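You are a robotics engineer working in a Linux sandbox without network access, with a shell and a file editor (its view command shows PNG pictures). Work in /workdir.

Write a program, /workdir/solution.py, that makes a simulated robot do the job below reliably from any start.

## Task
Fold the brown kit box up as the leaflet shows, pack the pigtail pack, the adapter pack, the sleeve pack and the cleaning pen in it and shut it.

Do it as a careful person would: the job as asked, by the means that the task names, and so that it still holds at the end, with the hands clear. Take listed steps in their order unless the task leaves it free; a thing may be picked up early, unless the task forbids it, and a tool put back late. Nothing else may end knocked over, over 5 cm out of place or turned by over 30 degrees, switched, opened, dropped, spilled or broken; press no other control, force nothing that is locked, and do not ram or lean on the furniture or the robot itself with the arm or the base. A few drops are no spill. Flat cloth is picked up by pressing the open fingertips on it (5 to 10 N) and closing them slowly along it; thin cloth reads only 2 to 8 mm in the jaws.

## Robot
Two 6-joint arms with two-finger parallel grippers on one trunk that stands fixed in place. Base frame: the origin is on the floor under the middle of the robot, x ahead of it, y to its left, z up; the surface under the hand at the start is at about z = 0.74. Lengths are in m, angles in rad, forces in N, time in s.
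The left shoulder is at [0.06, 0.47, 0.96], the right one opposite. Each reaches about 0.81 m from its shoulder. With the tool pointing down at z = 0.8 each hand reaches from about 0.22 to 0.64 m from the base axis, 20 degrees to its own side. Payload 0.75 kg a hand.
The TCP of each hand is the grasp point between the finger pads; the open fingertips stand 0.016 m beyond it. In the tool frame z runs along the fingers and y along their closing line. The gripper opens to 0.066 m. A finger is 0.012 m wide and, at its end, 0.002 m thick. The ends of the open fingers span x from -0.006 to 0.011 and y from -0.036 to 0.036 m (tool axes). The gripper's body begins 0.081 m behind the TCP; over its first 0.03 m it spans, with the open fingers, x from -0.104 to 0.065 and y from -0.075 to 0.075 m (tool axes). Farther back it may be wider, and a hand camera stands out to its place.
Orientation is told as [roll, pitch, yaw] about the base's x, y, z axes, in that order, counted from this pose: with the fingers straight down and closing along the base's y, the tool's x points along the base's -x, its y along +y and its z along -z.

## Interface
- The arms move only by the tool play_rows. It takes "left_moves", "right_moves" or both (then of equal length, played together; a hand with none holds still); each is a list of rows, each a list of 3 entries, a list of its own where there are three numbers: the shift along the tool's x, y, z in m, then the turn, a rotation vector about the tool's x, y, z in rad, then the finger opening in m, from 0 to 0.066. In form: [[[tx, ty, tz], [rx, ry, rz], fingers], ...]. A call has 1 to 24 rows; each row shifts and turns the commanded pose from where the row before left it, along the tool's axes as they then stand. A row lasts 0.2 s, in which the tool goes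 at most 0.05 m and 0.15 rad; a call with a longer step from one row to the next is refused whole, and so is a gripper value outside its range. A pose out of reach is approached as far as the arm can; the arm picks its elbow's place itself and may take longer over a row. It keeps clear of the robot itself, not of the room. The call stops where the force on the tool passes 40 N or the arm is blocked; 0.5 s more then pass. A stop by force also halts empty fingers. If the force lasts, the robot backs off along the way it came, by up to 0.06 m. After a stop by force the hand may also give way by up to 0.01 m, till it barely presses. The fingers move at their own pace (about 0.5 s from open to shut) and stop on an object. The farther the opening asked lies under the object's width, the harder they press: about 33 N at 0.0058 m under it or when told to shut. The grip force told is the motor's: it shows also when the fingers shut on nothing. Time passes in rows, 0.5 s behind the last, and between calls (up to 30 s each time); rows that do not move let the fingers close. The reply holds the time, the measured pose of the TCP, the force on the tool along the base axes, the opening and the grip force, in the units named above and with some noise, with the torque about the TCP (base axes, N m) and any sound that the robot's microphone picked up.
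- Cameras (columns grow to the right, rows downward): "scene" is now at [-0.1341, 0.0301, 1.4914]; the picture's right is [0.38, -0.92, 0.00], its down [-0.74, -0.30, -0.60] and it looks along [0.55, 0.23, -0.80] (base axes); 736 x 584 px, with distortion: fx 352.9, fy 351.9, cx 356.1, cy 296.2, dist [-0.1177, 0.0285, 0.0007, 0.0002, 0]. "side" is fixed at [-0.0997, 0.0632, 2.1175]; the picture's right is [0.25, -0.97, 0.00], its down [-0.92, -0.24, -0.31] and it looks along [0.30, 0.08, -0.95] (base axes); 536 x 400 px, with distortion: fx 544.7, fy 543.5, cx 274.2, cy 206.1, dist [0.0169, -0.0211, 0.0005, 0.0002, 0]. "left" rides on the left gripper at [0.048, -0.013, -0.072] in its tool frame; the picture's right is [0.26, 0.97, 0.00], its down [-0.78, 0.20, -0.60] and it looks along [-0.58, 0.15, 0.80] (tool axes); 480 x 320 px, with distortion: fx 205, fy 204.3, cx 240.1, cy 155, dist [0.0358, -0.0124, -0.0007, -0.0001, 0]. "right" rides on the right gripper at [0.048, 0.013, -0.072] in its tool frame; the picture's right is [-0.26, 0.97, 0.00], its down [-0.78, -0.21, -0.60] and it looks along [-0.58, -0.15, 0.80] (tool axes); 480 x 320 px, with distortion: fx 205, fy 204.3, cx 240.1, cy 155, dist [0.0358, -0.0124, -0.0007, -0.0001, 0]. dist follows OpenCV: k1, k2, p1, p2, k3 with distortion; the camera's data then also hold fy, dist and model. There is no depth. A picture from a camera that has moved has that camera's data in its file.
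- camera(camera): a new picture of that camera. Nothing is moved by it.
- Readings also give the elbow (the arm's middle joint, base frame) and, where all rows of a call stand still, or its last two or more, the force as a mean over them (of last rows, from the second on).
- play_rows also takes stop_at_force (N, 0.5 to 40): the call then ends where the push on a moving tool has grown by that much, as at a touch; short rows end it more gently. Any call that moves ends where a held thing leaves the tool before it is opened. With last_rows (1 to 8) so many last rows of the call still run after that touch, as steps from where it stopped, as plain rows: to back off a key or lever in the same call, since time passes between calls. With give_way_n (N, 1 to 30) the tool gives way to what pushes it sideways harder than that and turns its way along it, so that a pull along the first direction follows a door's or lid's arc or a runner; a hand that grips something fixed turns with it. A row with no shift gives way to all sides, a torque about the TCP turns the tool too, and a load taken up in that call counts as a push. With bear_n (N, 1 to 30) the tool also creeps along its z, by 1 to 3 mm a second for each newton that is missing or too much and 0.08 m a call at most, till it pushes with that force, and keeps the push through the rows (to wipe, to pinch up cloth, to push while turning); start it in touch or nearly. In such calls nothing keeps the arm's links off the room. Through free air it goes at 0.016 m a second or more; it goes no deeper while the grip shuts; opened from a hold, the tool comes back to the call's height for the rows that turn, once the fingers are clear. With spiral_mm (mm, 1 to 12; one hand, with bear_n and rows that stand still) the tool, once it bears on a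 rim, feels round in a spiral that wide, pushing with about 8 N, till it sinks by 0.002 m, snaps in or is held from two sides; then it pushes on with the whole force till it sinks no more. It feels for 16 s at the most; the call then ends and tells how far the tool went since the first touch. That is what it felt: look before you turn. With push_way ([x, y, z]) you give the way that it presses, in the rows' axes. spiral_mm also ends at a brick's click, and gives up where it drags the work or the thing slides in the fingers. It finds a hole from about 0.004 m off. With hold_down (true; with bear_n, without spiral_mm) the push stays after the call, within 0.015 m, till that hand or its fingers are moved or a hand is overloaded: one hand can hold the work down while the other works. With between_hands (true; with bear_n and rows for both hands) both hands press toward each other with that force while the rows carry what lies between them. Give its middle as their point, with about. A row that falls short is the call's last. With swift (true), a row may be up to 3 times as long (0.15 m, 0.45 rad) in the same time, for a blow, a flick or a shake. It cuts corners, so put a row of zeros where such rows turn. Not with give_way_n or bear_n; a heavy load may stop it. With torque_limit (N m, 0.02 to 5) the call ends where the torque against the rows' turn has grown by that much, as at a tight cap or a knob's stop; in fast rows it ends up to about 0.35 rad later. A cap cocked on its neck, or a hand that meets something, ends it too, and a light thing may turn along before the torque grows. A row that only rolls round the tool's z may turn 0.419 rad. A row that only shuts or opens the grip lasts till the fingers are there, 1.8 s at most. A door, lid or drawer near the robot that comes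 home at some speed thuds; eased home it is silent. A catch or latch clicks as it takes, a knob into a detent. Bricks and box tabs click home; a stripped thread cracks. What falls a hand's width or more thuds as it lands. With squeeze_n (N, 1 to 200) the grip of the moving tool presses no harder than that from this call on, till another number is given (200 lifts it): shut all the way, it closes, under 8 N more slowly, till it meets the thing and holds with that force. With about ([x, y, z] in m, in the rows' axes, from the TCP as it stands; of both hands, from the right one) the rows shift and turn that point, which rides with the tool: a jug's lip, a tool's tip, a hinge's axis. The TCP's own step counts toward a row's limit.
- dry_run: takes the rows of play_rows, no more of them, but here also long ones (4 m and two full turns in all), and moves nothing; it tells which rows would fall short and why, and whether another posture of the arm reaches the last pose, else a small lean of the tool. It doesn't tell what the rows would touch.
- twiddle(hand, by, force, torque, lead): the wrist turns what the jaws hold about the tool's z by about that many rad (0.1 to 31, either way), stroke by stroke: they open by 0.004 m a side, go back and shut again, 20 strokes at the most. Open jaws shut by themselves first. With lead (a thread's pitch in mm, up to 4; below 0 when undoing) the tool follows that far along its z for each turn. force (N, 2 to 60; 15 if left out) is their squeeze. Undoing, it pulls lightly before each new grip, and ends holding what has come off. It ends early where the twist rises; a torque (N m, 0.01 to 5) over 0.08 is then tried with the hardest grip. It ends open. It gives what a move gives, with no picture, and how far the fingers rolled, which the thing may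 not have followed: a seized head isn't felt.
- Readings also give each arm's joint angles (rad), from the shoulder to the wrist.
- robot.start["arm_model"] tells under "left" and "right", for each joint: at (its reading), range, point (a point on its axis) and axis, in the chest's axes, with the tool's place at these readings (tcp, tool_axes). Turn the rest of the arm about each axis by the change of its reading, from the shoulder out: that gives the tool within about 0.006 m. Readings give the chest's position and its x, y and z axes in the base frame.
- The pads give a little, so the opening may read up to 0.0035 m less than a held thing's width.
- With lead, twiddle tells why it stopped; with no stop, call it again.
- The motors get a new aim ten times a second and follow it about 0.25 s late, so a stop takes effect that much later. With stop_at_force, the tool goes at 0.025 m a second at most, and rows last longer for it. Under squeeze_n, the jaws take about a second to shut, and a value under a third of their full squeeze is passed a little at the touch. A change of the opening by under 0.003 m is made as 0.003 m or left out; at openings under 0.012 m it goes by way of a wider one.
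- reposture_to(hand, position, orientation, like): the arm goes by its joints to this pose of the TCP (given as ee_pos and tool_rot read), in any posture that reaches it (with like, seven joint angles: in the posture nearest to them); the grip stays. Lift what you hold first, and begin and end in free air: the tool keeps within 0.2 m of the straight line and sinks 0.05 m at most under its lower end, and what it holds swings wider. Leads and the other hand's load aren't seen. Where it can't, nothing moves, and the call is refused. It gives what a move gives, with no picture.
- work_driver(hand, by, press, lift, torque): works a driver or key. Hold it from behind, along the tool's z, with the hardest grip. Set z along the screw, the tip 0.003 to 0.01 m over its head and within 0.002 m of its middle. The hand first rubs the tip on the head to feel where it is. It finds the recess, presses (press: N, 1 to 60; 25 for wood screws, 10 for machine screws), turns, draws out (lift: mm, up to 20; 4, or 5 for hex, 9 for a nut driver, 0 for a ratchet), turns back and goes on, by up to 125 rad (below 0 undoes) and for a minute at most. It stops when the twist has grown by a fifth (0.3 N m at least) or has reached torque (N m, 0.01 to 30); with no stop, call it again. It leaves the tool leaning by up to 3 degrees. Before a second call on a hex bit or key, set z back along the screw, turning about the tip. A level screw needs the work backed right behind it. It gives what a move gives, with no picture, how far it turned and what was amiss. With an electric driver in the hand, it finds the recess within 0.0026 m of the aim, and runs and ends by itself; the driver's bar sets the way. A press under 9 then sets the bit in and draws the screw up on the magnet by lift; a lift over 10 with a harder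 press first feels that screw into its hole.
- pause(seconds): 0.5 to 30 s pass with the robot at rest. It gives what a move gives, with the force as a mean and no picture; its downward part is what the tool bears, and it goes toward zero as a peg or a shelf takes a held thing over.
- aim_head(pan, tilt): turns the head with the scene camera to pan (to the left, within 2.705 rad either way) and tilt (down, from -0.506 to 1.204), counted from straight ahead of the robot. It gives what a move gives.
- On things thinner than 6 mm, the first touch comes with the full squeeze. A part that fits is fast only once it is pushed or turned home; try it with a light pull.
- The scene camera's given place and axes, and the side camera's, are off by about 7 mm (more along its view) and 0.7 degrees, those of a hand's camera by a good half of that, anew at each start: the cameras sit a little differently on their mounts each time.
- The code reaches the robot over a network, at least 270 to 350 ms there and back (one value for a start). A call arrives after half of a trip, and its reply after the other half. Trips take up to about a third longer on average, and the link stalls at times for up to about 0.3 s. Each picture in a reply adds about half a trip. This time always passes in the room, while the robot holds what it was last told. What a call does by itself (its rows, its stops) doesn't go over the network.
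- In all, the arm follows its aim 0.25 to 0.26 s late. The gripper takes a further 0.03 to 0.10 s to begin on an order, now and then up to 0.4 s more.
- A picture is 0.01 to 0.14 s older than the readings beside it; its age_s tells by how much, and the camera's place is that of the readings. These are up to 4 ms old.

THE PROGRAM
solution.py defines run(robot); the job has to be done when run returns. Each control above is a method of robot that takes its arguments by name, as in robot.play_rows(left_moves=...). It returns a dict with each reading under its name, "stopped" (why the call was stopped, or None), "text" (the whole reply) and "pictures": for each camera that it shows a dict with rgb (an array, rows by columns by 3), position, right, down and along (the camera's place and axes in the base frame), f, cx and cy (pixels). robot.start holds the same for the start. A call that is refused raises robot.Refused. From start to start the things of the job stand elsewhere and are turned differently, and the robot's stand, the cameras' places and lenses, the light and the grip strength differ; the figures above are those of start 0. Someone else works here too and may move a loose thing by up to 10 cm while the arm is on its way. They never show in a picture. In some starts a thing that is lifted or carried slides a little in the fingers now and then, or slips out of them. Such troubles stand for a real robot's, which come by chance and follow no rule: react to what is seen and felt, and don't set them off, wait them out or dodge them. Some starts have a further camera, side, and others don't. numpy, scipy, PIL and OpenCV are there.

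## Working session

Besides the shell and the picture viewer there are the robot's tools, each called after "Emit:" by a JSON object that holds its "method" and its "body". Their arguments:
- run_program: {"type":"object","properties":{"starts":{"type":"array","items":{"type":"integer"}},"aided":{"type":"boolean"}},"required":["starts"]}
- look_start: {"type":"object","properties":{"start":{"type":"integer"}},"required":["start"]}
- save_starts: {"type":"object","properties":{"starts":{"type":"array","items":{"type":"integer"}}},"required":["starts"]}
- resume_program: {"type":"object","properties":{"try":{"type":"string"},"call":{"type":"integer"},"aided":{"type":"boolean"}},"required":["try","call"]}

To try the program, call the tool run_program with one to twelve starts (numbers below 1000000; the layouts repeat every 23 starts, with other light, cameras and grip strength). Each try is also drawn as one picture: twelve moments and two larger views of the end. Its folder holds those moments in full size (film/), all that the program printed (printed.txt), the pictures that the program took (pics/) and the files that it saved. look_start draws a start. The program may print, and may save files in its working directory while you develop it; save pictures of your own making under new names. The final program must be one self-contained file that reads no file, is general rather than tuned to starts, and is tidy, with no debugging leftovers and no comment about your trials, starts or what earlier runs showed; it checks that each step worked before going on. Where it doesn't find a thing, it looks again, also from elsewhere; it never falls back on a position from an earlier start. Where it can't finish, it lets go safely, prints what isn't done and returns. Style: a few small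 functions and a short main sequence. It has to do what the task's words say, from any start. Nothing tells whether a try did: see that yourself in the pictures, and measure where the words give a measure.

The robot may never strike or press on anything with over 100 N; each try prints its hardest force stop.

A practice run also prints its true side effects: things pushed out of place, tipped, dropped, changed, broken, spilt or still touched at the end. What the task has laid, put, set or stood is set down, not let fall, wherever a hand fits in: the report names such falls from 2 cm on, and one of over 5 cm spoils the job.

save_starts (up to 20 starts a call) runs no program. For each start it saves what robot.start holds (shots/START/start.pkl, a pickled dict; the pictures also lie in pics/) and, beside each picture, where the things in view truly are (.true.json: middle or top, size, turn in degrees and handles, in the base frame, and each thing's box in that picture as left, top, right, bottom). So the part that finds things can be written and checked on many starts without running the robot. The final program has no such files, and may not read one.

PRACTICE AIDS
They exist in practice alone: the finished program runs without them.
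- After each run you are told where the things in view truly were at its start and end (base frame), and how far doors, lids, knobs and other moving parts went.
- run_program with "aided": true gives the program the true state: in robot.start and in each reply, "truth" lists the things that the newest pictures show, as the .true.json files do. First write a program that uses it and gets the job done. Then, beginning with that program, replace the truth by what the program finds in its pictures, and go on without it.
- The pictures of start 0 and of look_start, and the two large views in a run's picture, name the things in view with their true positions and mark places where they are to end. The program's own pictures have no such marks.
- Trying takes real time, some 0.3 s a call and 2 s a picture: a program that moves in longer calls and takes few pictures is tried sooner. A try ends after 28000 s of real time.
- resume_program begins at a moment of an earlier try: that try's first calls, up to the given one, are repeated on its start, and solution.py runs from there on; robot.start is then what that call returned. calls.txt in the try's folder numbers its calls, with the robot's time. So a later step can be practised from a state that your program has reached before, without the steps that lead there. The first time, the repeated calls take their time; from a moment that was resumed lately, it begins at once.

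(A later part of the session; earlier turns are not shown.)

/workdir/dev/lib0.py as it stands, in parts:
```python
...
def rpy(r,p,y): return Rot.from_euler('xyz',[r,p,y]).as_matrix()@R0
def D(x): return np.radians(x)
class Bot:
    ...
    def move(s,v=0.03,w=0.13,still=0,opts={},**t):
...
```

View /workdir/dev/b.png

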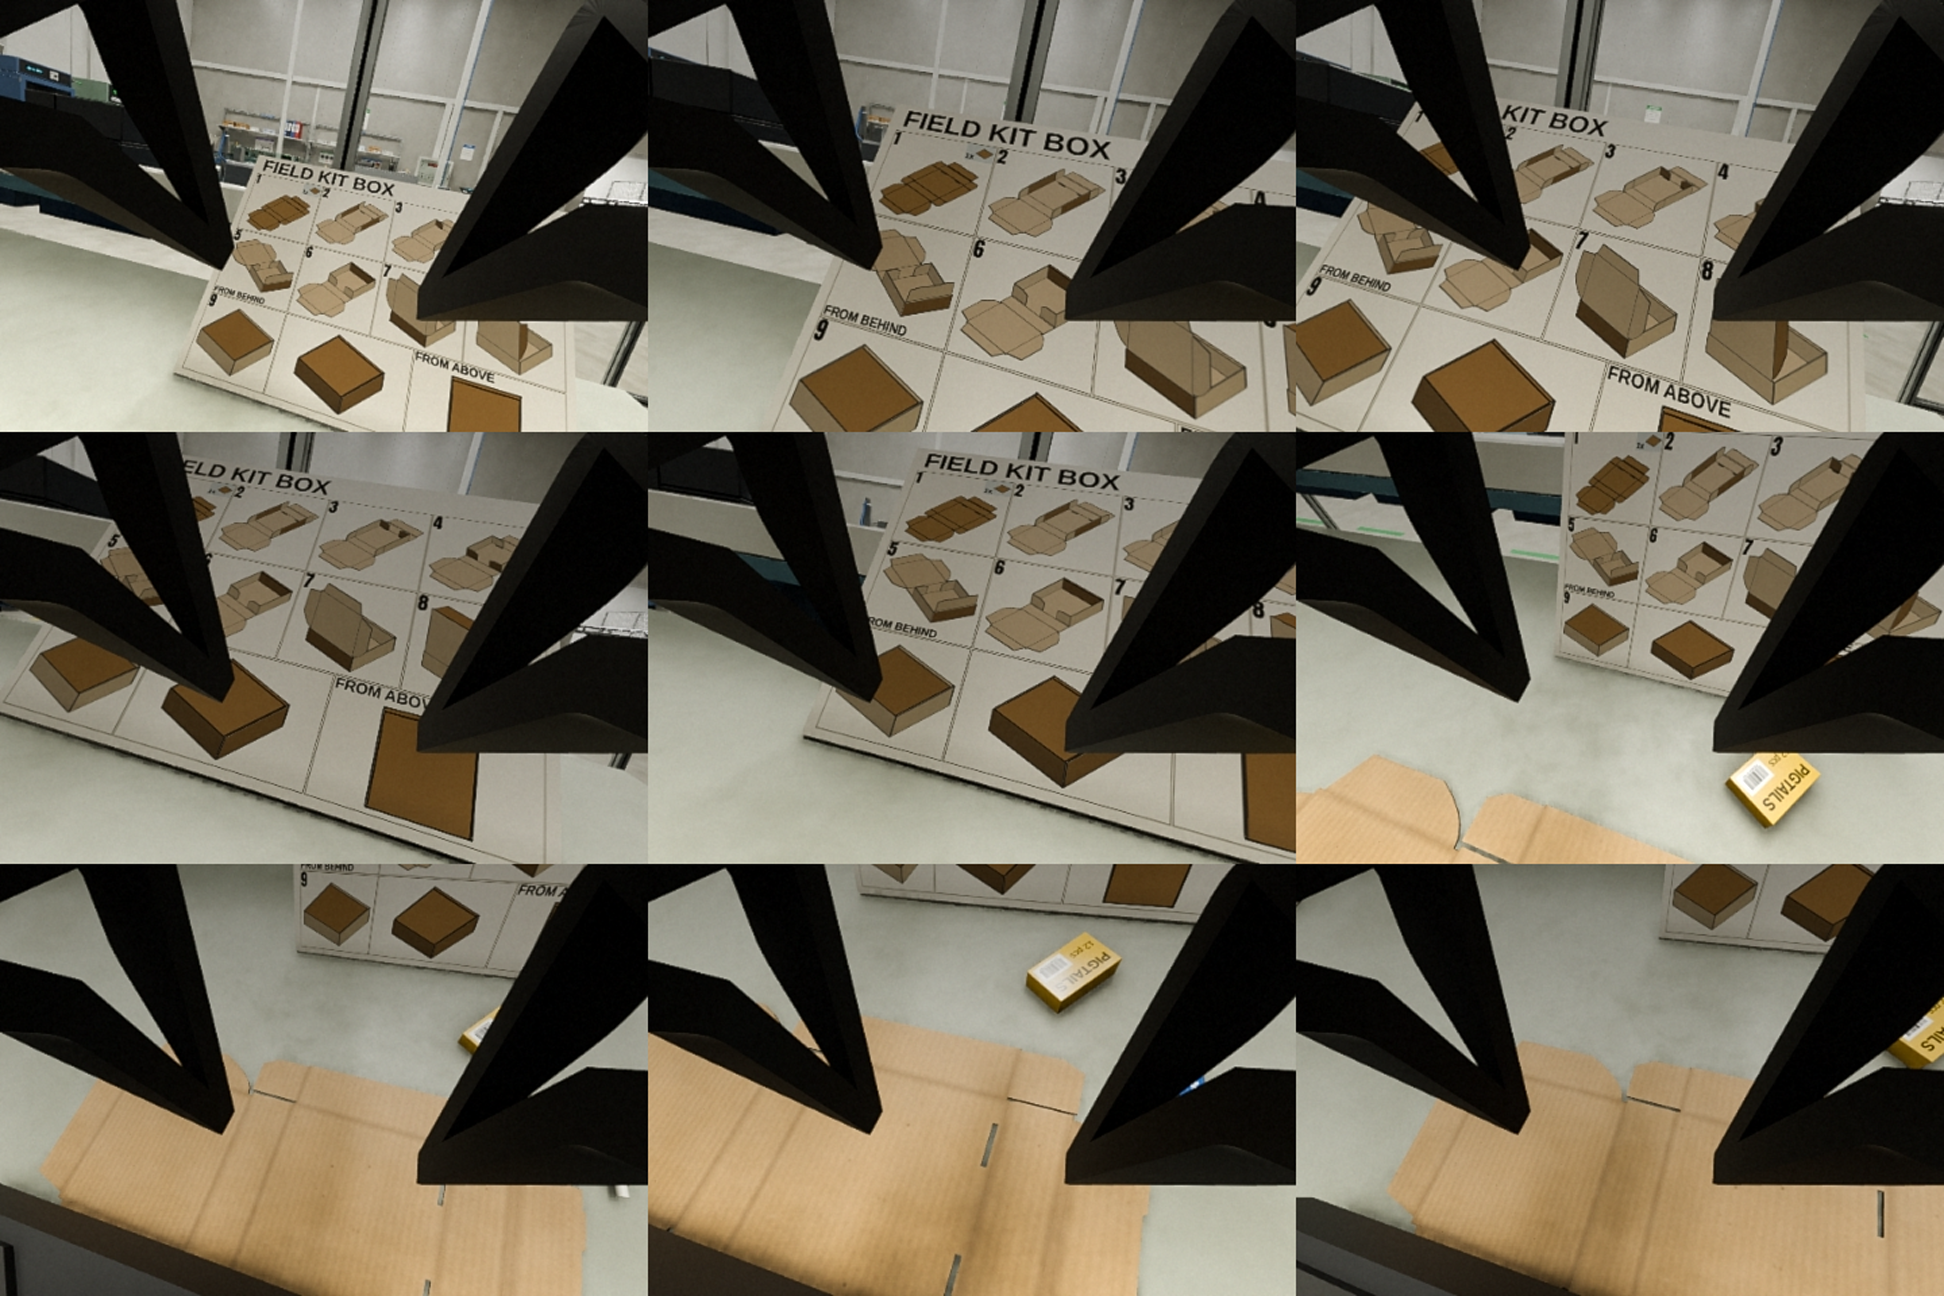

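View /workdir/runs/003_start13/film.png

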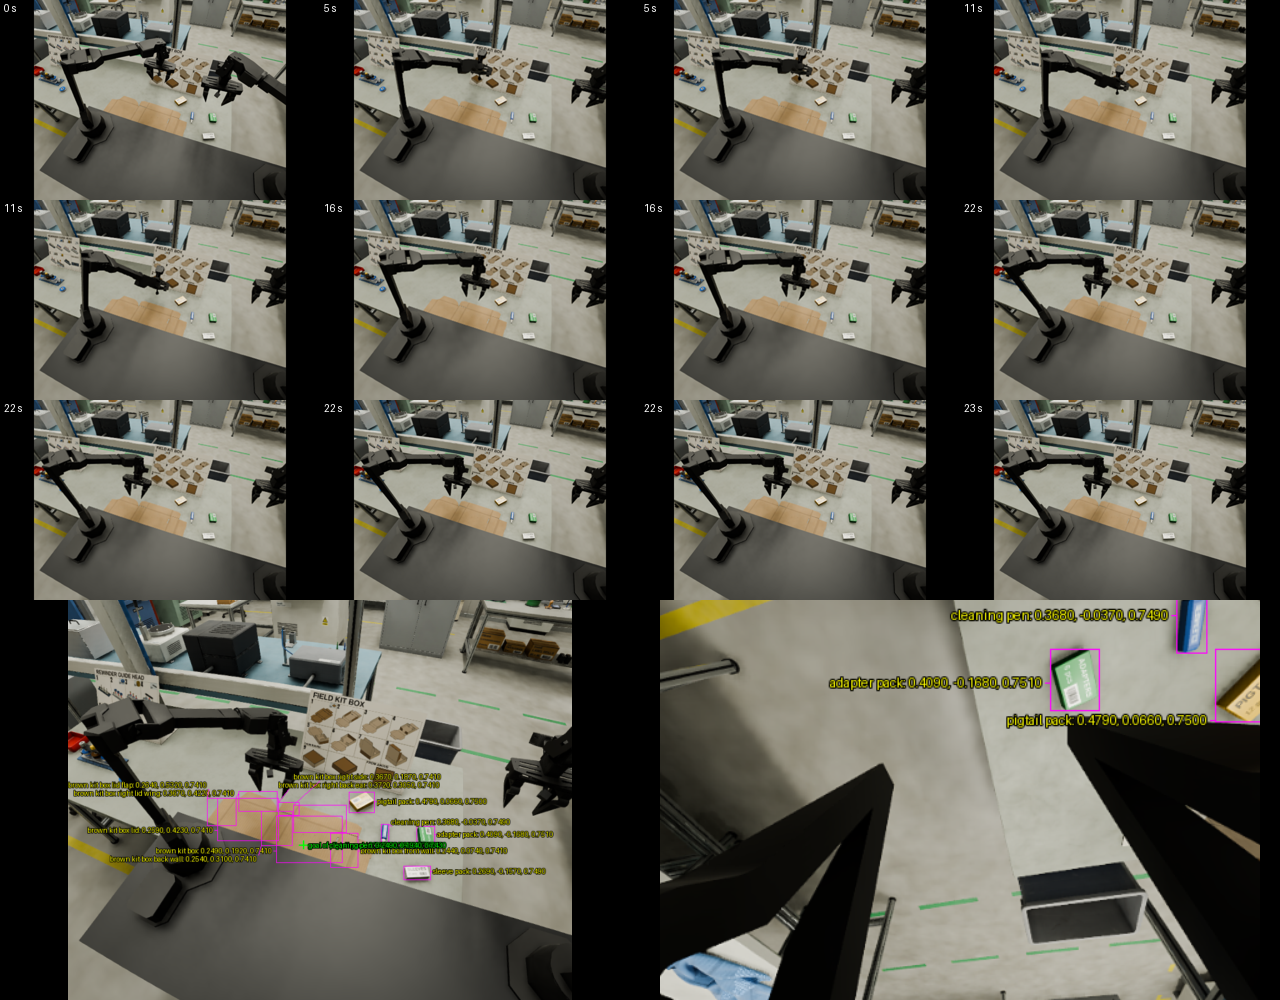

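```bash
cd /workdir; cat > dev/geo.py <<'E'
import json,pickle,numpy as np,cv2,glob,sys,collections
acc=collections.defaultdict(list)
def add(T):
    if 'brown kit box inner wall' not in T or 'brown kit box back wall' not in T: return
    c=np.array(T['brown kit box']['centre'])
    d=np.array(T['brown kit box back wall']['centre'])-T['brown kit box inner wall']['centre']
    yaw=np.arctan2(d[1],d[0])-np.pi/2
    R=np.array([[np.cos(yaw),-np.sin(yaw),0],[np.sin(yaw),np.cos(yaw),0],[0,0,1]])
    for n,t in T.items():
        if 'pivot' in t:
            acc[n].append(np.r_[R.T@(t['centre']-c),R.T@(t['pivot']-c),R.T@t['axis'],R.T@(t.get('handles',[c])[0]-c)])
for s in range(23):
    T={}
    for f in glob.glob(f'shots/{s}/pics/*.true.json'):
        for t in json.load(open(f))['things']: T[t['name']]=t
    add(T)
T={}
for r in pickle.load(open('runs/003_start13/log.pkl','rb')):
    for t in r['truth']: T[t['name']]=t
add(T)
np.set_printoptions(suppress=True,linewidth=200)
for n,a in acc.items():
    m=np.mean(a,0); print(n,len(a),'c',(m[:2]*1000).round(1),'p',(m[3:5]*1000).round(1),'ax',m[6:9].round(2),'h',(m[9:11]*1000).round(1))
print(T['brown kit box lid'],T['brown kit box lid flap'],T['brown kit box left lid wing'])
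def proj(p,P):
    q=(P-p['position'])@np.array([p['right'],p['down'],p['along']]).T
    x,y=q[...,0]/q[...,2],q[...,1]/q[...,2]; k1,k2,p1,p2,k3=p['dist']; r=x*x+y*y; f=1+k1*r+k2*r*r
    return np.stack([(x*f+2*p1*x*y+p2*(r+2*x*x))*p['f']+p['cx'],(y*f+p1*(r+2*y*y)+2*p2*x*y)*p['fy']+p['cy']],-1)
ims=[]
for s,c in [(10,'scene'),(18,'scene'),(1,'scene'),(10,'left')]:
    d=pickle.load(open(f'shots/{s}/start.pkl','rb')); p=d['pictures'][c]
    b=json.load(open(f'shots/{s}/pics/000_scene.true.json'))['things'][0]
    yaw=np.radians(b['yaw']); R=np.array([[np.cos(yaw),-np.sin(yaw),0],[np.sin(yaw),np.cos(yaw),0],[0,0,1]])
    v,u=np.meshgrid(np.arange(400,-240,-.7),np.arange(180,-180,-.7))
    P=np.stack([u,v,u*0+1.5],-1)/1000@R.T+b['centre']
    uv=proj(p,P).astype(np.float32)
    ims.append(cv2.remap(p['rgb'][:,:,::-1],uv,None,cv2.INTER_CUBIC))
cv2.imwrite('dev/a.png',np.vstack([np.hstack(ims[:2]),np.hstack(ims[2:])]))
E
python3 dev/geo.py
```

```text
brown kit box inner wall 24 c [  -0.1 -177.4] p [   0.  -151.4] ax [-1.  0.  0.] h [  -0.2 -195.7]
brown kit box front wall 24 c [  -0.  -118.3] p [ -0.1 -91.5] ax [-1.  0.  0.] h [0. 0.]
brown kit box wall top 24 c [  -0.  -148.1] p [  -0.1 -144.5] ax [-1.  0.  0.] h [0. 0.]
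brown kit box left front ear 21 c [-118.2 -117.5] p [-118.8  -88.1] ax [-1.  0.  0.] h [-107.6 -140.2]
brown kit box left side 23 c [-118.2    0.1] p [-91.5   0.1] ax [0. 1. 0.] h [0. 0.]
brown kit box right front ear 22 c [ 118.  -117.6] p [118.6 -88.1] ax [-1.  0.  0.] h [ 113.7 -140.2]
brown kit box right side 24 c [118.1   0. ] p [91.5 -0. ] ax [-0. -1.  0.] h [0. 0.]
brown kit box back wall 24 c [ -0.1 118.3] p [ 0.1 91.7] ax [ 1. -0.  0.] h [0. 0.]
brown kit box left back ear 20 c [-118.   117.5] p [-118.8   88.2] ax [ 1. -0.  0.] h [-107.4  140.1]
brown kit box right back ear 24 c [118.  117.5] p [118.7  88.2] ax [ 1. -0.  0.] h [113.7 140.4]
brown kit box lid 4 c [  0.4 230.9] p [  0.3 144.4] ax [ 1. -0.  0.] h [0. 0.]
brown kit box right lid wing 3 c [108.4 234.9] p [ 87.3 231.9] ax [ 0. -1.  0.] h [124.6 247.5]
brown kit box left lid wing 2 c [-108.2  234.8] p [-87.3 231.4] ax [-0.  1.  0.] h [-124.1  247.1]
brown kit box lid flap 1 c [  1.2 340.3] p [  1.1 318.3] ax [1. 0. 0.] h [  0.6 355.3]
{'name': 'brown kit box lid', 'centre': [0.259, 0.423, 0.741], 'moves': 'turns', 'axis': [1.0, -0.04, 0.0], 'pivot': [0.255, 0.337, 0.741], 'now': 0.0, 'shut_open': [90.0, 0.0]} {'name': 'brown kit box lid flap', 'centre': [0.264, 0.532, 0.741], 'handles': [[0.264, 0.547, 0.741]], 'moves': 'turns', 'axis': [1.0, -0.04, 0.0], 'pivot': [0.263, 0.51, 0.741], 'now': 0.0, 'shut_open': [90.0, 0.0]} {'name': 'brown kit box left lid wing', 'centre': [0.151, 0.431, 0.741], 'handles': [[0.136, 0.444, 0.741]], 'moves': 'turns', 'axis': [0.04, 1.0, 0.0], 'pivot': [0.172, 0.427, 0.741], 'now': 0.0, 'shut_open': [90.0, 0.0]}
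```

View /workdir/dev/a.png

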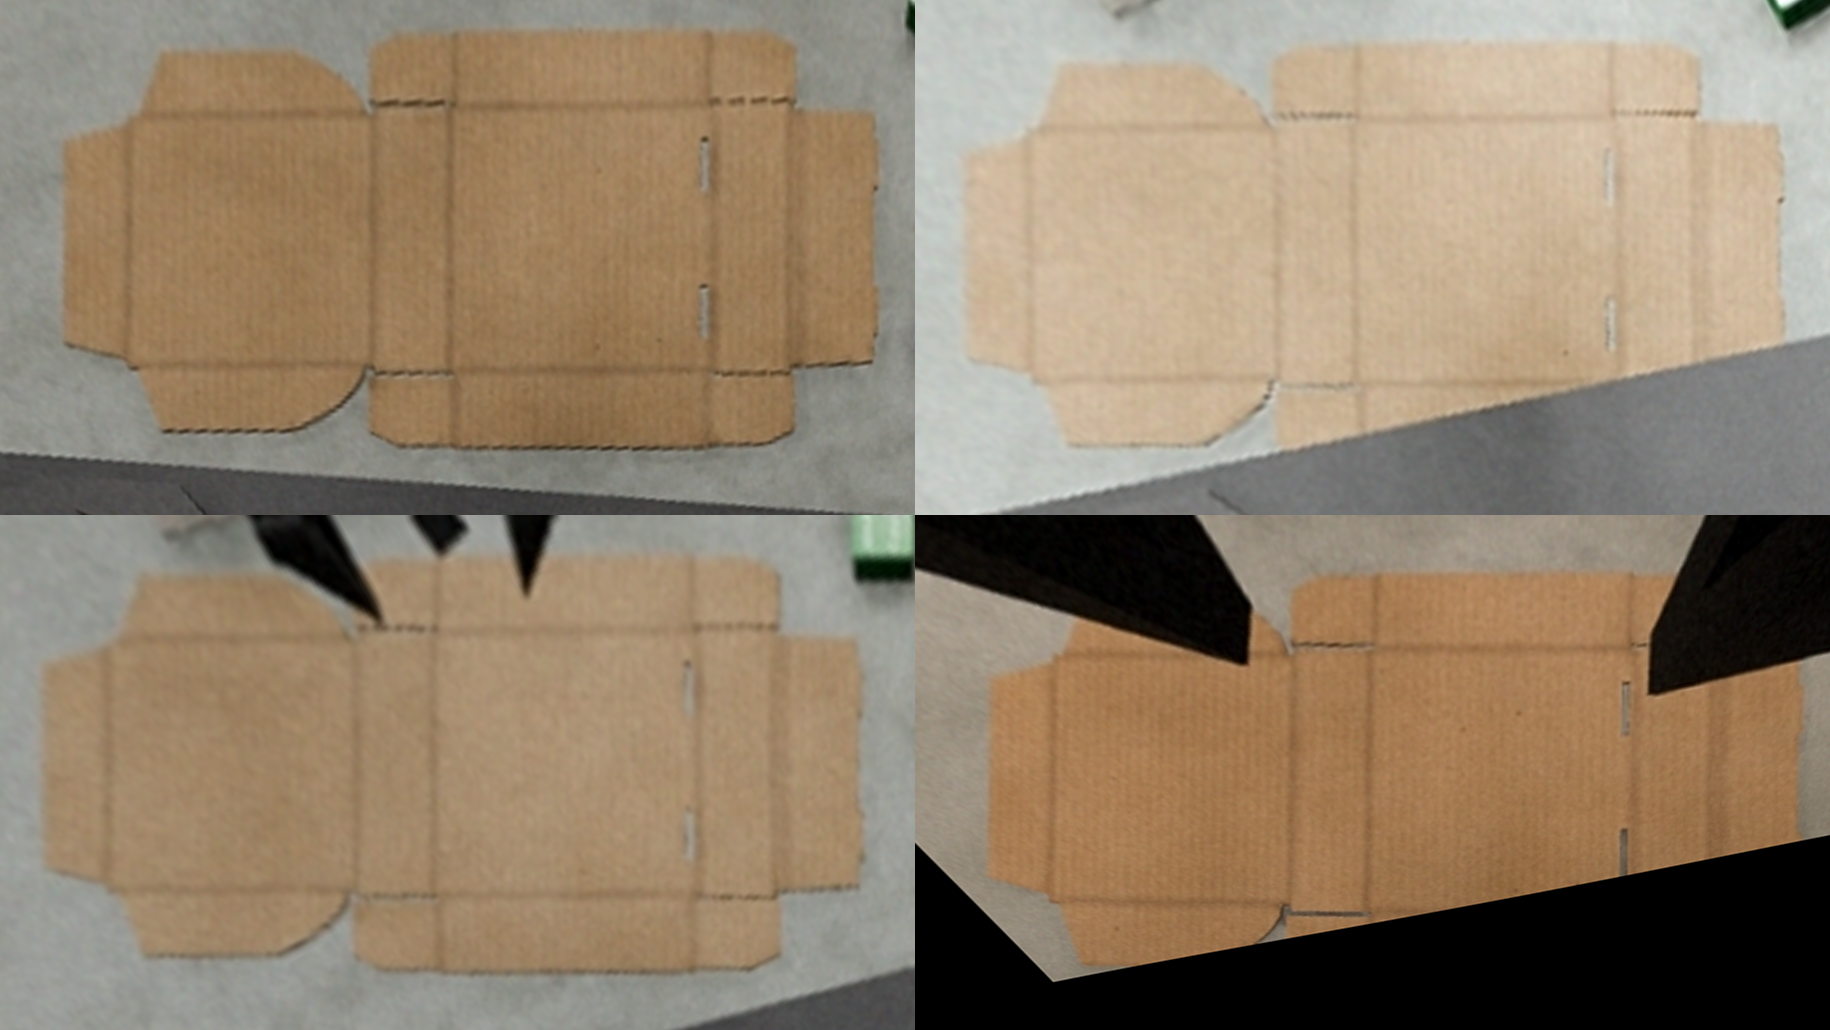

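```bash
cd /workdir; cat > dev/u.py <<'E'
import json,pickle,numpy as np,cv2,glob,sys
np.set_printoptions(suppress=True,linewidth=200,precision=4)
def proj(p,P):
    q=(P-p['position'])@np.array([p['right'],p['down'],p['along']]).T
    x,y=q[...,0]/q[...,2],q[...,1]/q[...,2]; k1,k2,p1,p2,k3=p['dist']; r=x*x+y*y; f=1+k1*r+k2*r*r
    return np.stack([(x*f+2*p1*x*y+p2*(r+2*x*x))*p['f']+p['cx'],(y*f+p1*(r+2*y*y)+2*p2*x*y)*p['fy']+p['cy']],-1)
def ray(p,uv):
    K=np.array([[p['f'],0,p['cx']],[0,p['fy'],p['cy']],[0,0,1]])
    x,y=cv2.undistortPoints(np.array([[uv]],float),K,np.array(p['dist']))[0,0]
    d=x*np.array(p['right'])+y*np.array(p['down'])+p['along']; return d/np.linalg.norm(d)
def tri(obs):
    A=np.zeros((3,3));b=np.zeros(3)
    for p,uv in obs:
        d=ray(p,uv);M=np.eye(3)-np.outer(d,d);A+=M;b+=M@p['position']
    return np.linalg.solve(A,b)
def start(s): return pickle.load(open(f'/workdir/shots/{s}/start.pkl','rb'))
def truth(s):
    T={}
    for f in glob.glob(f'/workdir/shots/{s}/pics/*.true.json'):
        for t in json.load(open(f))['things']: T[t['name']]=t
    return T
def grid(ims,n):
    ims=list(ims)
    h=max(i.shape[0] for i in ims);w=max(i.shape[1] for i in ims)
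    ims=[cv2.copyMakeBorder(i,0,h-i.shape[0],0,w-i.shape[1],0) for i in ims]
    while len(ims)%n: ims.append(ims[0]*0)
    return np.vstack([np.hstack(ims[i:i+n]) for i in range(0,len(ims),n)])
E
cat > dev/x.py <<'E'
from u import *
d=start(0)['pictures']
print(tri([(d['scene'],(181,290)),(d['side'],(88,238))]),tri([(d['scene'],(42,455)),(d['side'],(26,386))]))
ims=[]
for s in range(23):
    p=start(s)['pictures']['side']
    y,x=np.meshgrid(np.arange(.75,-.55,-.0033),np.arange(.95,-.05,-.0033))
    im=cv2.remap(p['rgb'][:,:,::-1],proj(p,np.stack([x,y,x*0+.74],-1)).astype(np.float32),None,cv2.INTER_LINEAR)
    for xx in (.2,.4,.6,.8): cv2.line(im,(0,int((.95-xx)/.0033)),(12,int((.95-xx)/.0033)),(0,0,255))
    for yy in (-.4,-.2,0,.2,.4,.6): cv2.line(im,(int((.75-yy)/.0033),0),(int((.75-yy)/.0033),12),(0,0,255))
    cv2.putText(im,str(s),(5,30),0,.8,(0,255,255),2)
    ims.append(im)
cv2.imwrite('a.png',grid(ims,5))
E
cd dev; python3 x.py
```

```text
[0.1137 0.534  0.9392] [-0.2369  0.5779  0.8838]
```

View /workdir/dev/a.png

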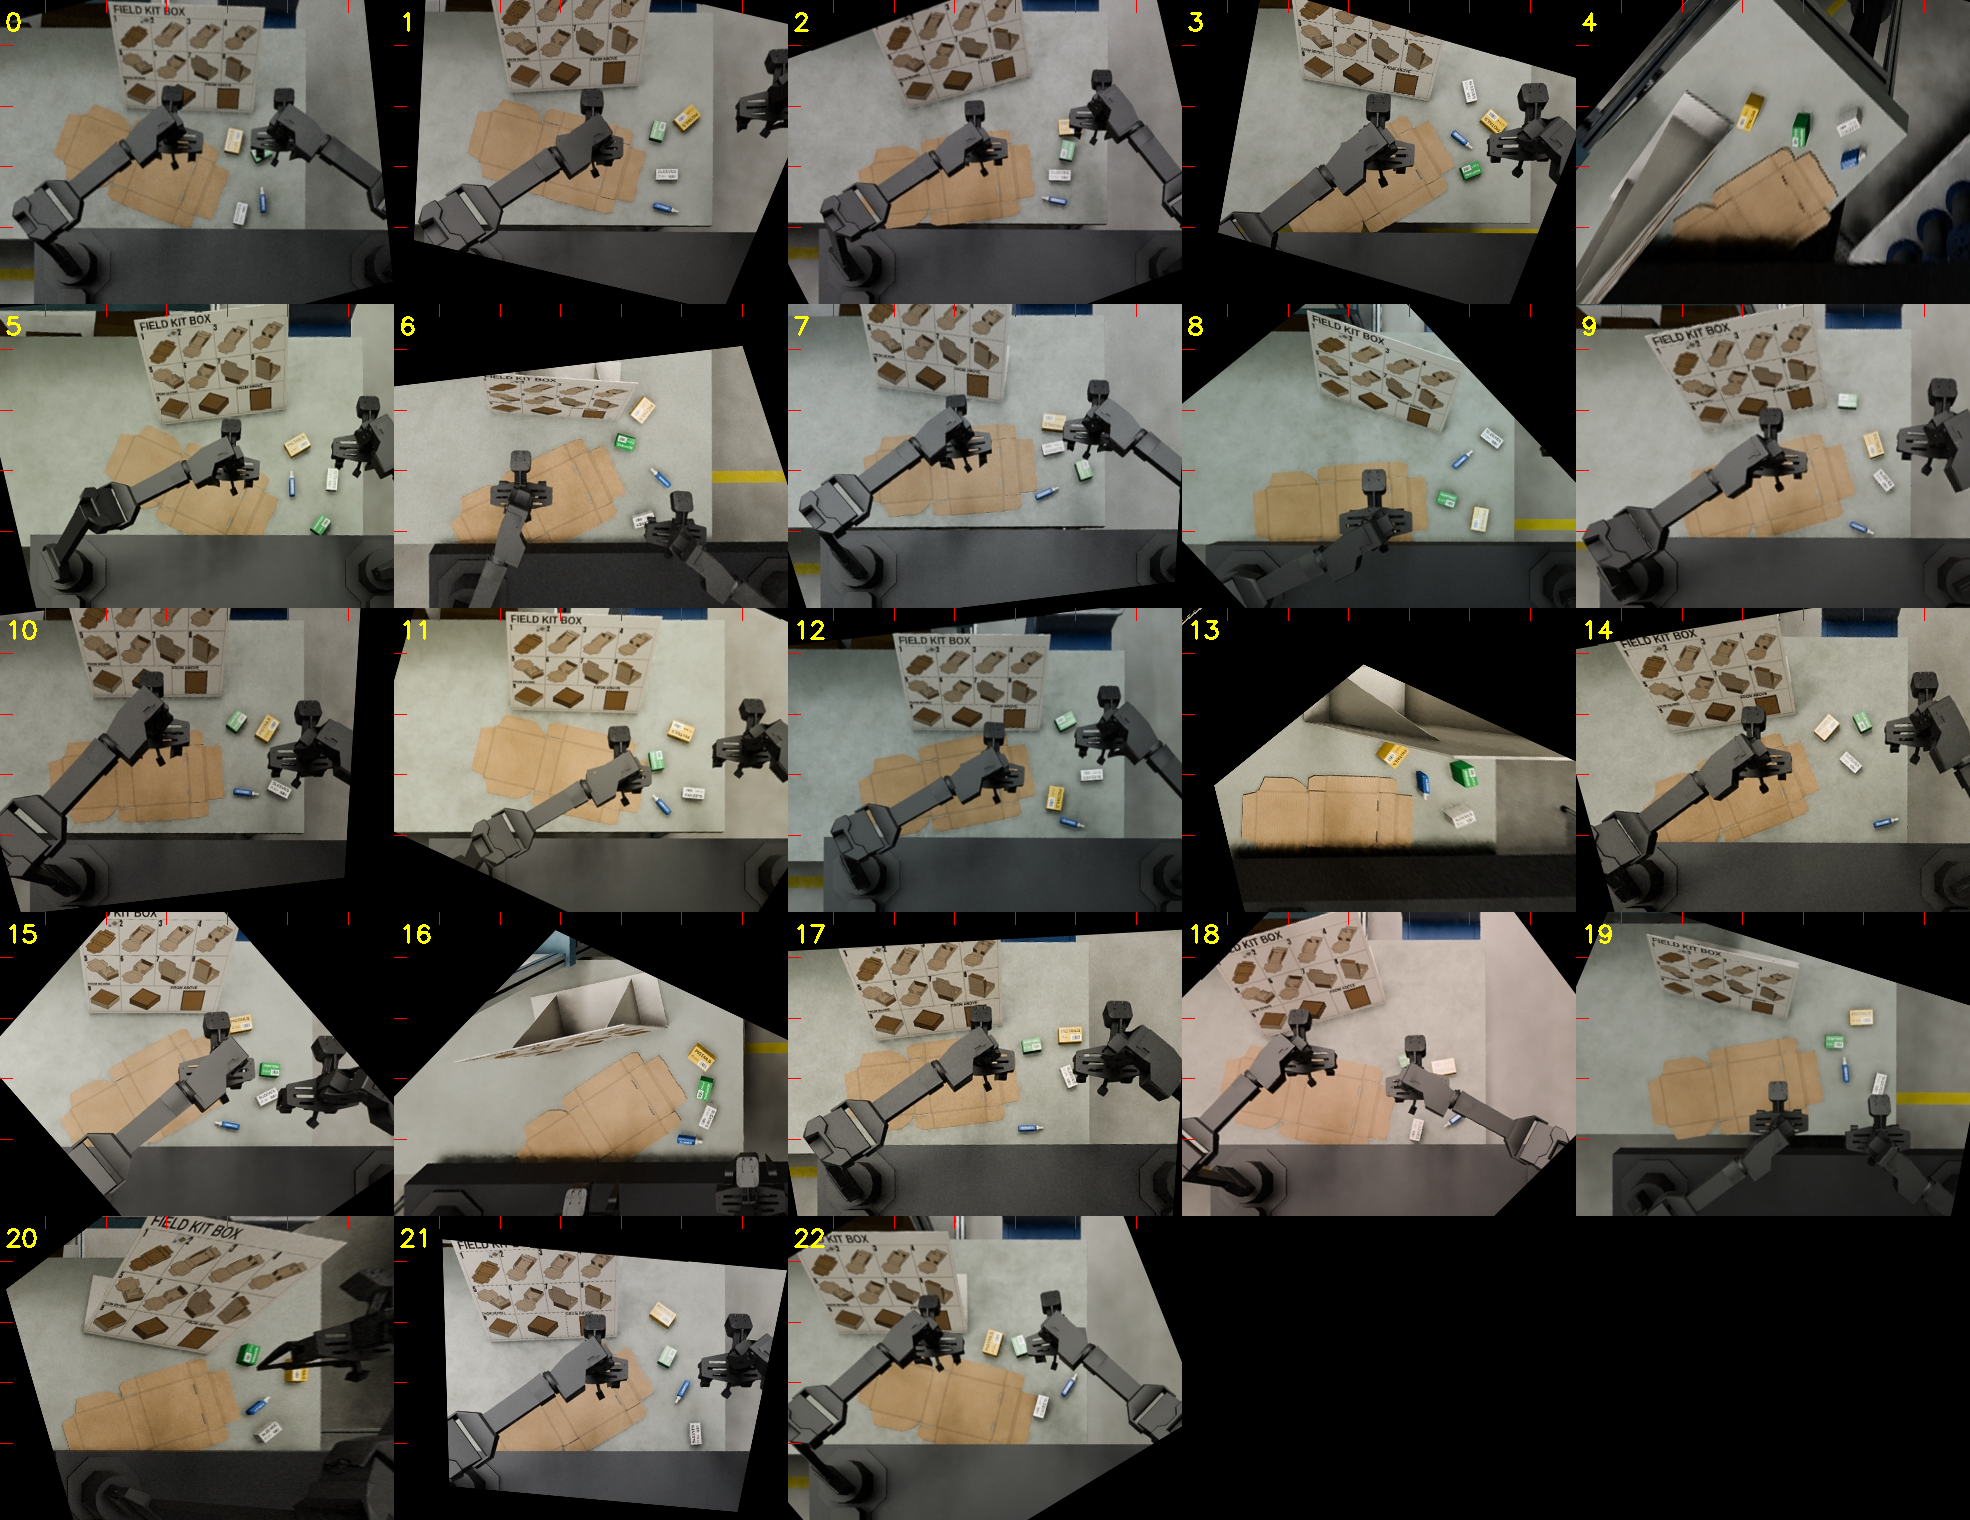

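```bash
cd /workdir; cat > dev/e2.py <<'E'
def tool(az,tilt,spin=0):
    """tool z tilted by tilt toward azimuth az; spin about own z from the standard pose"""
    ax=np.array([np.sin(D(az)),-np.cos(D(az)),0])
    return Rot.from_rotvec(ax*D(tilt)).as_matrix()@rpy(0,0,D(spin))
def run(robot):
    b=Bot(robot); log=[robot.start]
    T={t['name']:t for t in robot.start['truth']}
    c=np.array(T['brown kit box']['centre'])
    rng=np.random.default_rng(0)
    def cam(c):
        r=robot.camera(camera=c); r2=dict(b.last); r2['pictures']=r['pictures']; r2['cmd']=dict(b.cmd); log.append(r2); return r
    park={'left':([0.3,0.45,1.05],rpy(0,0,0),0.066),'right':([0.3,-0.35,1.05],rpy(0,0,0),0.066)}
    b.move(**park); cam('scene'); cam('side')
    poses={'left':[(0.30,0.15,0.98,180,25,0),(0.30,0.32,0.93,180,20,0),(0.30,0.05,0.93,180,20,0),(0.33,0.15,0.86,0,0,0),(0.27,0.15,0.84,0,0,0),(0.30,0.25,0.82,0,0,-40),
        (0.36,0.30,0.86,0,0,-90),(0.40,0.22,0.82,-90,25,-90),(0.40,0.10,0.88,-90,20,90),(0.38,0.1,0.9,0,0,90),(0.42,0.1,0.9,0,15,150),(0.44,0.15,0.82,0,20,170),(0.35,0.05,0.82,-60,30,40),(0.30,0.15,0.98,180,25,0)],
      'right':[(0.28,0.0,0.95,180,20,0),(0.3,0.05,0.90,90,20,0),(0.30,-0.05,0.86,0,0,0),(0.35,-0.1,0.9,0,0,60),(0.38,-0.05,0.85,0,0,90),(0.38,0.02,0.82,90,20,90),(0.38,0.12,0.82,90,35,0),
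        (0.38,0.12,0.85,90,35,-90),(0.44,0.05,0.85,60,30,-150),(0.3,0.1,0.82,70,30,-30),(0.28,0.0,0.95,180,20,0)]}
    for h in poses:
        for x,y,z,az,ti,sp in poses[h]:
            b.move(**{h:([x,y,z],tool(az,ti,sp),0.066)},still=2); cam(h)
        for g in (0.04,0.02,0.0):
            b.move(**{h:([x,y,z],tool(az,ti,sp),g)},still=3); cam(h)
        b.move(**{h:park[h]})
    pickle.dump(log,open('log.pkl','wb'))
E
cat dev/lib0.py dev/e2.py > solution.py
```

```text
(no output)
```

Emit:
{"method": "run_program", "body": {"starts": [7], "aided": true}}

```text
start 7: the program ran to its end; ended at 106 s after 68 calls; force stops 0; side effects: none; picture: runs/004_start7/film.png
truly, at the start (base frame, m): brown kit box middle [0.398, 0.134, 0.741], turned 4.0 degrees; pigtail pack middle [0.546, -0.128, 0.75], turned 83.0 degrees; brown kit box inside top [0.398, 0.136, 0.743], turned 4.0 degrees; adapter pack middle [0.391, -0.226, 0.751], turned 18.0 degrees; sleeve pack middle [0.463, -0.126, 0.749], turned 102.0 degrees; cleaning pen middle [0.318, -0.105, 0.749], turned -67.0 degrees; brown kit box left side middle [0.28, 0.125, 0.741], turned to 0.0 degrees (shut 90.0, open 0.0); brown kit box inner wall middle [0.411, -0.043, 0.741], turned to -0.0 degrees (shut 90.0, open 0.0); brown kit box left back ear middle [0.271, 0.242, 0.741], turned to 0.0 degrees (shut 90.0, open 0.0); brown kit box back wall middle [0.389, 0.252, 0.741], turned to -0.0 degrees (shut 90.0, open 0.0); brown kit box left front ear middle [0.289, 0.008, 0.741], turned to -0.0 degrees (shut 90.0, open 0.0); brown kit box wall top middle [0.409, -0.013, 0.741], turned to -0.0 degrees (shut 90.0, open 0.0); brown kit box front wall middle [0.407, 0.016, 0.741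], turned to -0.0 degrees (shut 90.0, open 0.0); brown kit box right side middle [0.515, 0.143, 0.741], turned to 0.0 degrees (shut 90.0, open 0.0); brown kit box right back ear middle [0.506, 0.261, 0.741], turned to 0.0 degrees (shut 90.0, open 0.0); brown kit box left lid wing middle [0.272, 0.36, 0.741], turned to 0.0 degrees (shut 90.0, open 0.0)
truly, at the end (base frame, m): brown kit box middle [0.398, 0.134, 0.741], turned 4.0 degrees; pigtail pack middle [0.546, -0.128, 0.75], turned 83.0 degrees; brown kit box inside top [0.398, 0.136, 0.743], turned 4.0 degrees; adapter pack middle [0.391, -0.226, 0.751], turned 18.0 degrees; sleeve pack middle [0.463, -0.126, 0.749], turned 102.0 degrees; cleaning pen middle [0.318, -0.105, 0.749], turned -67.0 degrees; brown kit box right lid wing middle [0.487, 0.377, 0.741], turned to 0.0 degrees (shut 90.0, open 0.0); brown kit box lid middle [0.38, 0.365, 0.741], turned to 0.0 degrees (shut 90.0, open 0.0); brown kit box right back ear middle [0.506, 0.261, 0.741], turned to 0.0 degrees (shut 90.0, open 0.0); brown kit box lid flap middle [0.371, 0.473, 0.741], turned to 0.0 degrees (shut 90.0, open 0.0); brown kit box back wall middle [0.389, 0.252, 0.741], turned to -0.0 degrees (shut 90.0, open 0.0); leaflet middle [0.74, 0.234, 0.873], turned -98.0 degrees; brown kit box inner wall middle [0.411, -0.043, 0.741], turned to -0.0 degrees (shut 90.0, open 0.0); brown kit box left lid wing middle [0.272, 0.36, 0.741], turned to 0.0 degrees (shut 90.0, open 0.0)
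truly, parts that move: brown kit box left side turns from 90 (shut) to 0 (open) degrees: 0 at the start, 0 to 0 on the way, 0 at the end; brown kit box inner wall turns from 90 (shut) to 0 (open) degrees: -0 at the start, -0 to -0 on the way, -0 at the end; brown kit box left back ear turns from 90 (shut) to 0 (open) degrees: 0 at the start, 0 to 0 on the way, 0 at the end; brown kit box back wall turns from 90 (shut) to 0 (open) degrees: -0 at the start, -0 to -0 on the way, -0 at the end; brown kit box left front ear turns from 90 (shut) to 0 (open) degrees: -0 at the start, -0 to -0 on the way, -0 at the end; brown kit box wall top turns from 90 (shut) to 0 (open) degrees: -0 at the start, -0 to -0 on the way, -0 at the end; brown kit box front wall turns from 90 (shut) to 0 (open) degrees: -0 at the start, -0 to -0 on the way, -0 at the end; brown kit box right side turns from 90 (shut) to 0 (open) degrees: 0 at the start, 0 to 0 on the way, 0 at the end
2 0.1  0.9 ] err [-0.0175 -0.0004 -0.0084] [  3.6   6.7 -25.8] F [6.1, -7.4, -0.5] w 0.066
left t 40.9 cmd [0.44 0.15 0.82] err [-0.0337 -0.047   0.0699] [  9.3  10.7 -44.5] F [6.1, -6.9, 0.4] w 0.066
left t 46.2 cmd [0.35 0.05 0.82] err [-0.0769  0.0459  0.0826] [  9.2  10.6 -44.1] F [-1.2, 1.1, -2.9] w 0.066
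left t 48.9 cmd [0.3  0.15 0.98] err [0.0131 0.0015 0.0647] [  2.5   4.6 -34.1] F [-7.9, 7.7, -3.7] w 0.066
left t 51.1 cmd [0.3  0.15 0.98] err [0.0142 0.0009 0.0648] [  2.6   4.7 -34.2] F [-7.4, 8.2, -3.6] w 0.04
left t 53.4 cmd [0.3  0.15 0.98] err [0.0139 0.001  0.0655] [  2.6   4.7 -34.2] F [-6.2, 6.9, -2.9] w 0.02
left t 55.7 cmd [0.3  0.15 0.98] err [0.014  0.0008 0.0655] [  2.6   4.7 -34.2] F [-6.8, 8.7, -4.0] w 0.0
left t 59.2 cmd [0.3  0.45 1.05] err [ 0.1857 -0.0554  0.0681] [  2.2   5.2 -34.1] F [-9.7, 1.7, -5.1] w 0.0658
right t 63.0 cmd [0.28 0.   0.95] err [-0.0005  0.     -0.0001] [-0.1 -0.4 -0.2] F [-7.6, -11.6, -3.3] w 0.066
right t 65.4 cmd [0.3  0.05 0.9 ] err [ 0.0023 -0.0003 -0.0115] [-1.4  0.5 -0.1] F [6.5, 11.1, -0.7] w 0.066
right t 68.0 cmd [ 0.3  -0.05  0.86] err [ 0.0015  0.0016 -0.0059] [-0.9  0.2  0.1] F [4.9, 8.2, -3.4] w 0.066
right t 71.5 cmd [ 0.35 -0.1   0.9 ] err [ 0.001   0.0004 -0.009 ] [-0.8  0.3  0.1] F [4.8, 6.8, -2.0] w 0.066
right t 74.2 cmd [ 0.38 -0.05  0.85] err [ 0.0004 -0.003   0.0017] [-0.  -0.3 -0.3] F [-6.1, -8.5, -0.1] w 0.066
right t 76.4 cmd [0.38 0.02 0.82] err [ 0.0032 -0.0009  0.004 ] [-0.2 -0.5  0. ] F [-0.8, -0.6, 1.6] w 0.066
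right t 80.7 cmd [0.38 0.12 0.82] err [ 0.0022 -0.0015 -0.0004] [-0.4  0.  -0.1] F [-3.6, -6.1, 2.1] w 0.066
right t 85.0 cmd [0.38 0.12 0.85] err [ 0.0002 -0.0043 -0.0203] [-1.7  0.7 -0.1] F [0.4, 0.0, -4.6] w 0.066
right t 87.4 cmd [0.44 0.05 0.85] err [-0.0178  0.0185 -0.0154] [-1.1 -5.6 20.9] F [10.3, 12.0, -4.3] w 0.066
right t 92.3 cmd [0.3  0.1  0.82] err [-0.0211 -0.0279 -0.0256] [-0.2 -4.8 18.1] F [4.0, 8.7, -4.3] w 0.066
right t 95.4 cmd [0.28 0.   0.95] err [-0.0037 -0.0307 -0.0164] [ 0.8 -5.6 18. ] F [-5.6, -9.2, -1.6] w 0.066
right t 97.7 cmd [0.28 0.   0.95] err [-0.0033 -0.0304 -0.0149] [ 0.8 -5.6 18. ] F [-3.3, -5.3, -1.4] w 0.04
right t 100.0 cmd [0.28 0.   0.95] err [-0.003  -0.0304 -0.015 ] [ 0.8 -5.6 18. ] F [-1.5, -3.3, 0.1] w 0.02
right t 102.3 cmd [0.28 0.   0.95] err [-0.0028 -0.0305 -0.0151] [ 0.8 -5.8 18. ] F [-3.3, -4.9, -1.0] w 0.0
right t 106.2 cmd [ 0.3  -0.35  1.05] err [ 0.0978 -0.0102 -0.0182] [ 1.4 -5.  17.6] F [6.4, 3.0, 2.2] w 0.0658
```

```bash
cd /workdir; head -14 runs/004_start7/printed.txt; cd dev; cat > x.py <<'E'
from u import *
L=pickle.load(open('../runs/004_start7/log.pkl','rb'))
for r in L[11:15]: print(r['text'][:900],'\n')
ims=[list(r['pictures'].values())[0]['rgb'][::-1,::-1,::-1] for r in L[3:]]
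cv2.imwrite('a.png',cv2.resize(grid(ims,6),None,fx=.67,fy=.67,interpolation=cv2.INTER_AREA))
E
python3 x.py
```

```text
left t 2.9 cmd [0.3  0.45 1.05] err [ 0.0015 -0.0012 -0.0016] [-0.6 -0.   0.2] F [5.3, -0.4, 1.3] w 0.066
right t 2.9 cmd [ 0.3  -0.35  1.05] err [ 0.0016  0.0027 -0.0008] [ 0.3  0.1 -0.2] F [4.9, 3.3, 2.2] w 0.066
left t 7.2 cmd [0.3  0.15 0.98] err [-0.0012  0.0003  0.0022] [-0.2 -0.4  0.1] F [-6.7, 5.5, -1.8] w 0.066
left t 10.1 cmd [0.3  0.32 0.93] err [-0.0013 -0.0026 -0.0025] [-0.1  0.4  0. ] F [6.4, -3.4, -0.9] w 0.066
left t 13.8 cmd [0.3  0.05 0.93] err [0.0015 0.0009 0.0014] [ 0.2 -0.6 -0.2] F [-6.5, 9.3, -1.4] w 0.066
left t 16.5 cmd [0.33 0.15 0.86] err [-0.0018 -0.0014 -0.0047] [ 0.5  0.5 -0.2] F [6.0, -7.2, -2.1] w 0.066
left t 18.7 cmd [0.27 0.15 0.84] err [ 0.0003 -0.0012 -0.0031] [ 0.5  0.3 -0. ] F [3.9, -6.1, -2.5] w 0.066
left t 21.6 cmd [0.3  0.25 0.82] err [ 0.0001 -0.0009 -0.0031] [0.3 0.4 0.1] F [5.0, -3.8, -3.8] w 0.066
left t 24.7 cmd [0.36 0.3  0.86] err [-0.0041 -0.0005 -0.0058] [0.2 1.  0.3] F [0.6, -0.1, -5.7] w 0.066
left t 27.1 cmd [0.4  0.22 0.82] err [-0.003  -0.0018  0.0019] [-0.4  0.3 -0. ] F [-4.6, 2.0, 2.1] w 0.066
left t 34.7 cmd [0.4  0.1  0.88] err [-0.0007  0.0007  0.0025] [-0.1 -0.2 -0.6] F [-5.7, 4.9, 0.0] w 0.066
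left t 37.0 cmd [0.38 0.1  0.9 ] err [-0.0011  0.0006  0.0029] [-0.4 -0.2  0. ] F [-5.8, 7.2, -1.4] w 0.066
left t 39.4 cmd [0.42 0.1  0.9 ] err [-0.0175 -0.0004 -0.0084] [  3.6   6.7 -25.8] F [6.1, -7.4, -0.5] w 0.066
left t 40.9 cmd [0.44 0.15 0.82] err [-0.0337 -0.047   0.0699] [  9.3  10.7 -44.5] F [6.1, -6.9, 0.4] w 0.066
time_s: 34.7
left_ee_pos: [0.3993, 0.1007, 0.8825]
left_tool_rot: [-0.003, 0.351, 1.56]
left_force: [-5.7, 4.9, 0.0]
left_mean force: [-5.85, 4.93, 0.14]
left_ft_torque: [-0.08, -0.19, 0.0]
left_grip_width: 0.066
left_grip_force: 0.2
left_joint angles: [0.724, 0.454, 0.0, 1.58, 0.335, 0.899, 2.103]
left_elbow: [0.1979, 0.3469, 1.204]
right_ee_pos: [0.2996, -0.3489, 1.0492]
right_tool_rot: [0.005, -0.002, -0.002]
right_force: [0.3, 1.6, 0.0]
right_mean force: [1.2, 0.76, 0.11]
right_ft_torque: [0.0, 0.01, 0.0]
right_grip_width: 0.066
right_grip_force: 0.1
right_joint angles: [0.466, -0.3, 0.0, 1.922, 0.003, 1.517, 0.468]
right_elbow: [0.0321, -0.4839, 1.2641]
left joints allow a turn about the tool's z of: [5.061, -0.873]
chest position: [-0.0001, -0.0002, 0.96]
chest axes: [[1.0, 0.0, 0.0], [0.0, 1.0, 0.0], [0.0, 0.0, 1.0]]
head pan, tilt: [-0.168, 0.846] 

time_s: 37.0
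left_ee_pos: [0.3789, 0.1006, 0.9029]
left_tool_rot: [-0.004, 0.007, 1.571]
left_force: [-5.8, 7.2, -1.4]
left_mean force: [-5.33, 6.26, -0.58]
left_ft_torque: [-0.2, -0.09, 0.01]
left_grip_width: 0.066
left_grip_force: 0.1
left_joint angles: [0.857, 0.517, 0.0, 1.354, 0.002, 1.264, 2.428]
left_elbow: [0.191, 0.319, 1.1909]
right_ee_pos: [0.2996, -0.3489, 1.0493]
right_tool_rot: [0.005, -0.002, -0.002]
right_force: [0.5, 0.2, -0.9]
right_mean force: [0.95, 0.65, -0.09]
right_ft_torque: [0.03, 0.04, -0.01]
right_grip_width: 0.066
right_grip_force: 0.0
right_joint angles: [0.466, -0.3, 0.0, 1.922, 0.003, 1.517, 0.468]
right_elbow: [0.0311, -0.4841, 1.264]
left joints allow a turn about the tool's z of: [5.411, -0.524]
chest position: [-0.0001, -0.0002, 0.96]
chest axes: [[1.0, 0.0, 0.0], [0.0, 1.0, 0.0], [0.0, 0.0, 1.0]]
head pan, tilt: [-0.168, 0.846] 

time_s: 39.4
left_ee_pos: [0.4025, 0.0996, 0.8916]
left_tool_rot: [-0.098, 0.099, 2.157]
left_force: [6.1, -7.4, -0.5]
left_ft_torque: [0.09, 0.16, 0.04]
left_grip_width: 0.066
left_grip_force: 0.0
left_joint angles: [0.857, 0.517, 0.0, 1.4, -0.093, 1.115, 3.054]
left_elbow: [0.191, 0.319, 1.1909]
left hand out of reach, approached as far as the arm can: row 6 (row 6: joint 6 at its end (1 is at the shoulder); short by 0.003 m and 0.105 rad)
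right_ee_pos: [0.2996, -0.3489, 1.0493]
right_tool_rot: [0.005, -0.002, -0.002]
right_force: [1.1, 0.8, -1.0]
right_ft_torque: [-0.01, 0.03, -0.01]
right_grip_width: 0.066
right_grip_force: 0.1
right_joint angles: [0.466, -0.3, 0.0, 1.922, 0.003, 1.517, 0.468]
right_elbow: [0.0311, -0.4841, 1.264]
left joints allow a turn about the tool's z of: [6.109, 0.0]
chest position: [-0.0001, -0.0002, 0.96]
chest axes: [[1.0, 0.0, 0.0], [0.0, 1.0, 0.0], [0.0,  

time_s: 40.9
left_ee_pos: [0.4063, 0.103, 0.8899]
left_tool_rot: [-0.096, 0.105, 2.169]
left_force: [6.1, -6.9, 0.4]
left_ft_torque: [0.2, 0.07, 0.01]
left_grip_width: 0.066
left_grip_force: 0.1
left_joint angles: [0.846, 0.517, 0.0, 1.408, -0.093, 1.101, 3.058]
left_elbow: [0.192, 0.3199, 1.192]
left hand out of reach, approached as far as the arm can: row 1 (row 1: joint 6 at its end (1 is at the shoulder); short by 0.018 m and 0.07 rad)
right_ee_pos: [0.2996, -0.3489, 1.0493]
right_tool_rot: [0.005, -0.002, -0.002]
right_force: [0.4, 1.0, -0.2]
right_ft_torque: [0.0, 0.02, -0.01]
right_grip_width: 0.066
right_grip_force: 0.0
right_joint angles: [0.466, -0.3, 0.0, 1.922, 0.003, 1.517, 0.468]
right_elbow: [0.0311, -0.4841, 1.264]
left joints allow a turn about the tool's z of: [6.109, 0.0]
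chest position: [-0.0001, -0.0002, 0.96]
chest axes: [[1.0, 0.0, 0.0], [0.0, 1.0, 0.0], [0.0, 0.0, 
```

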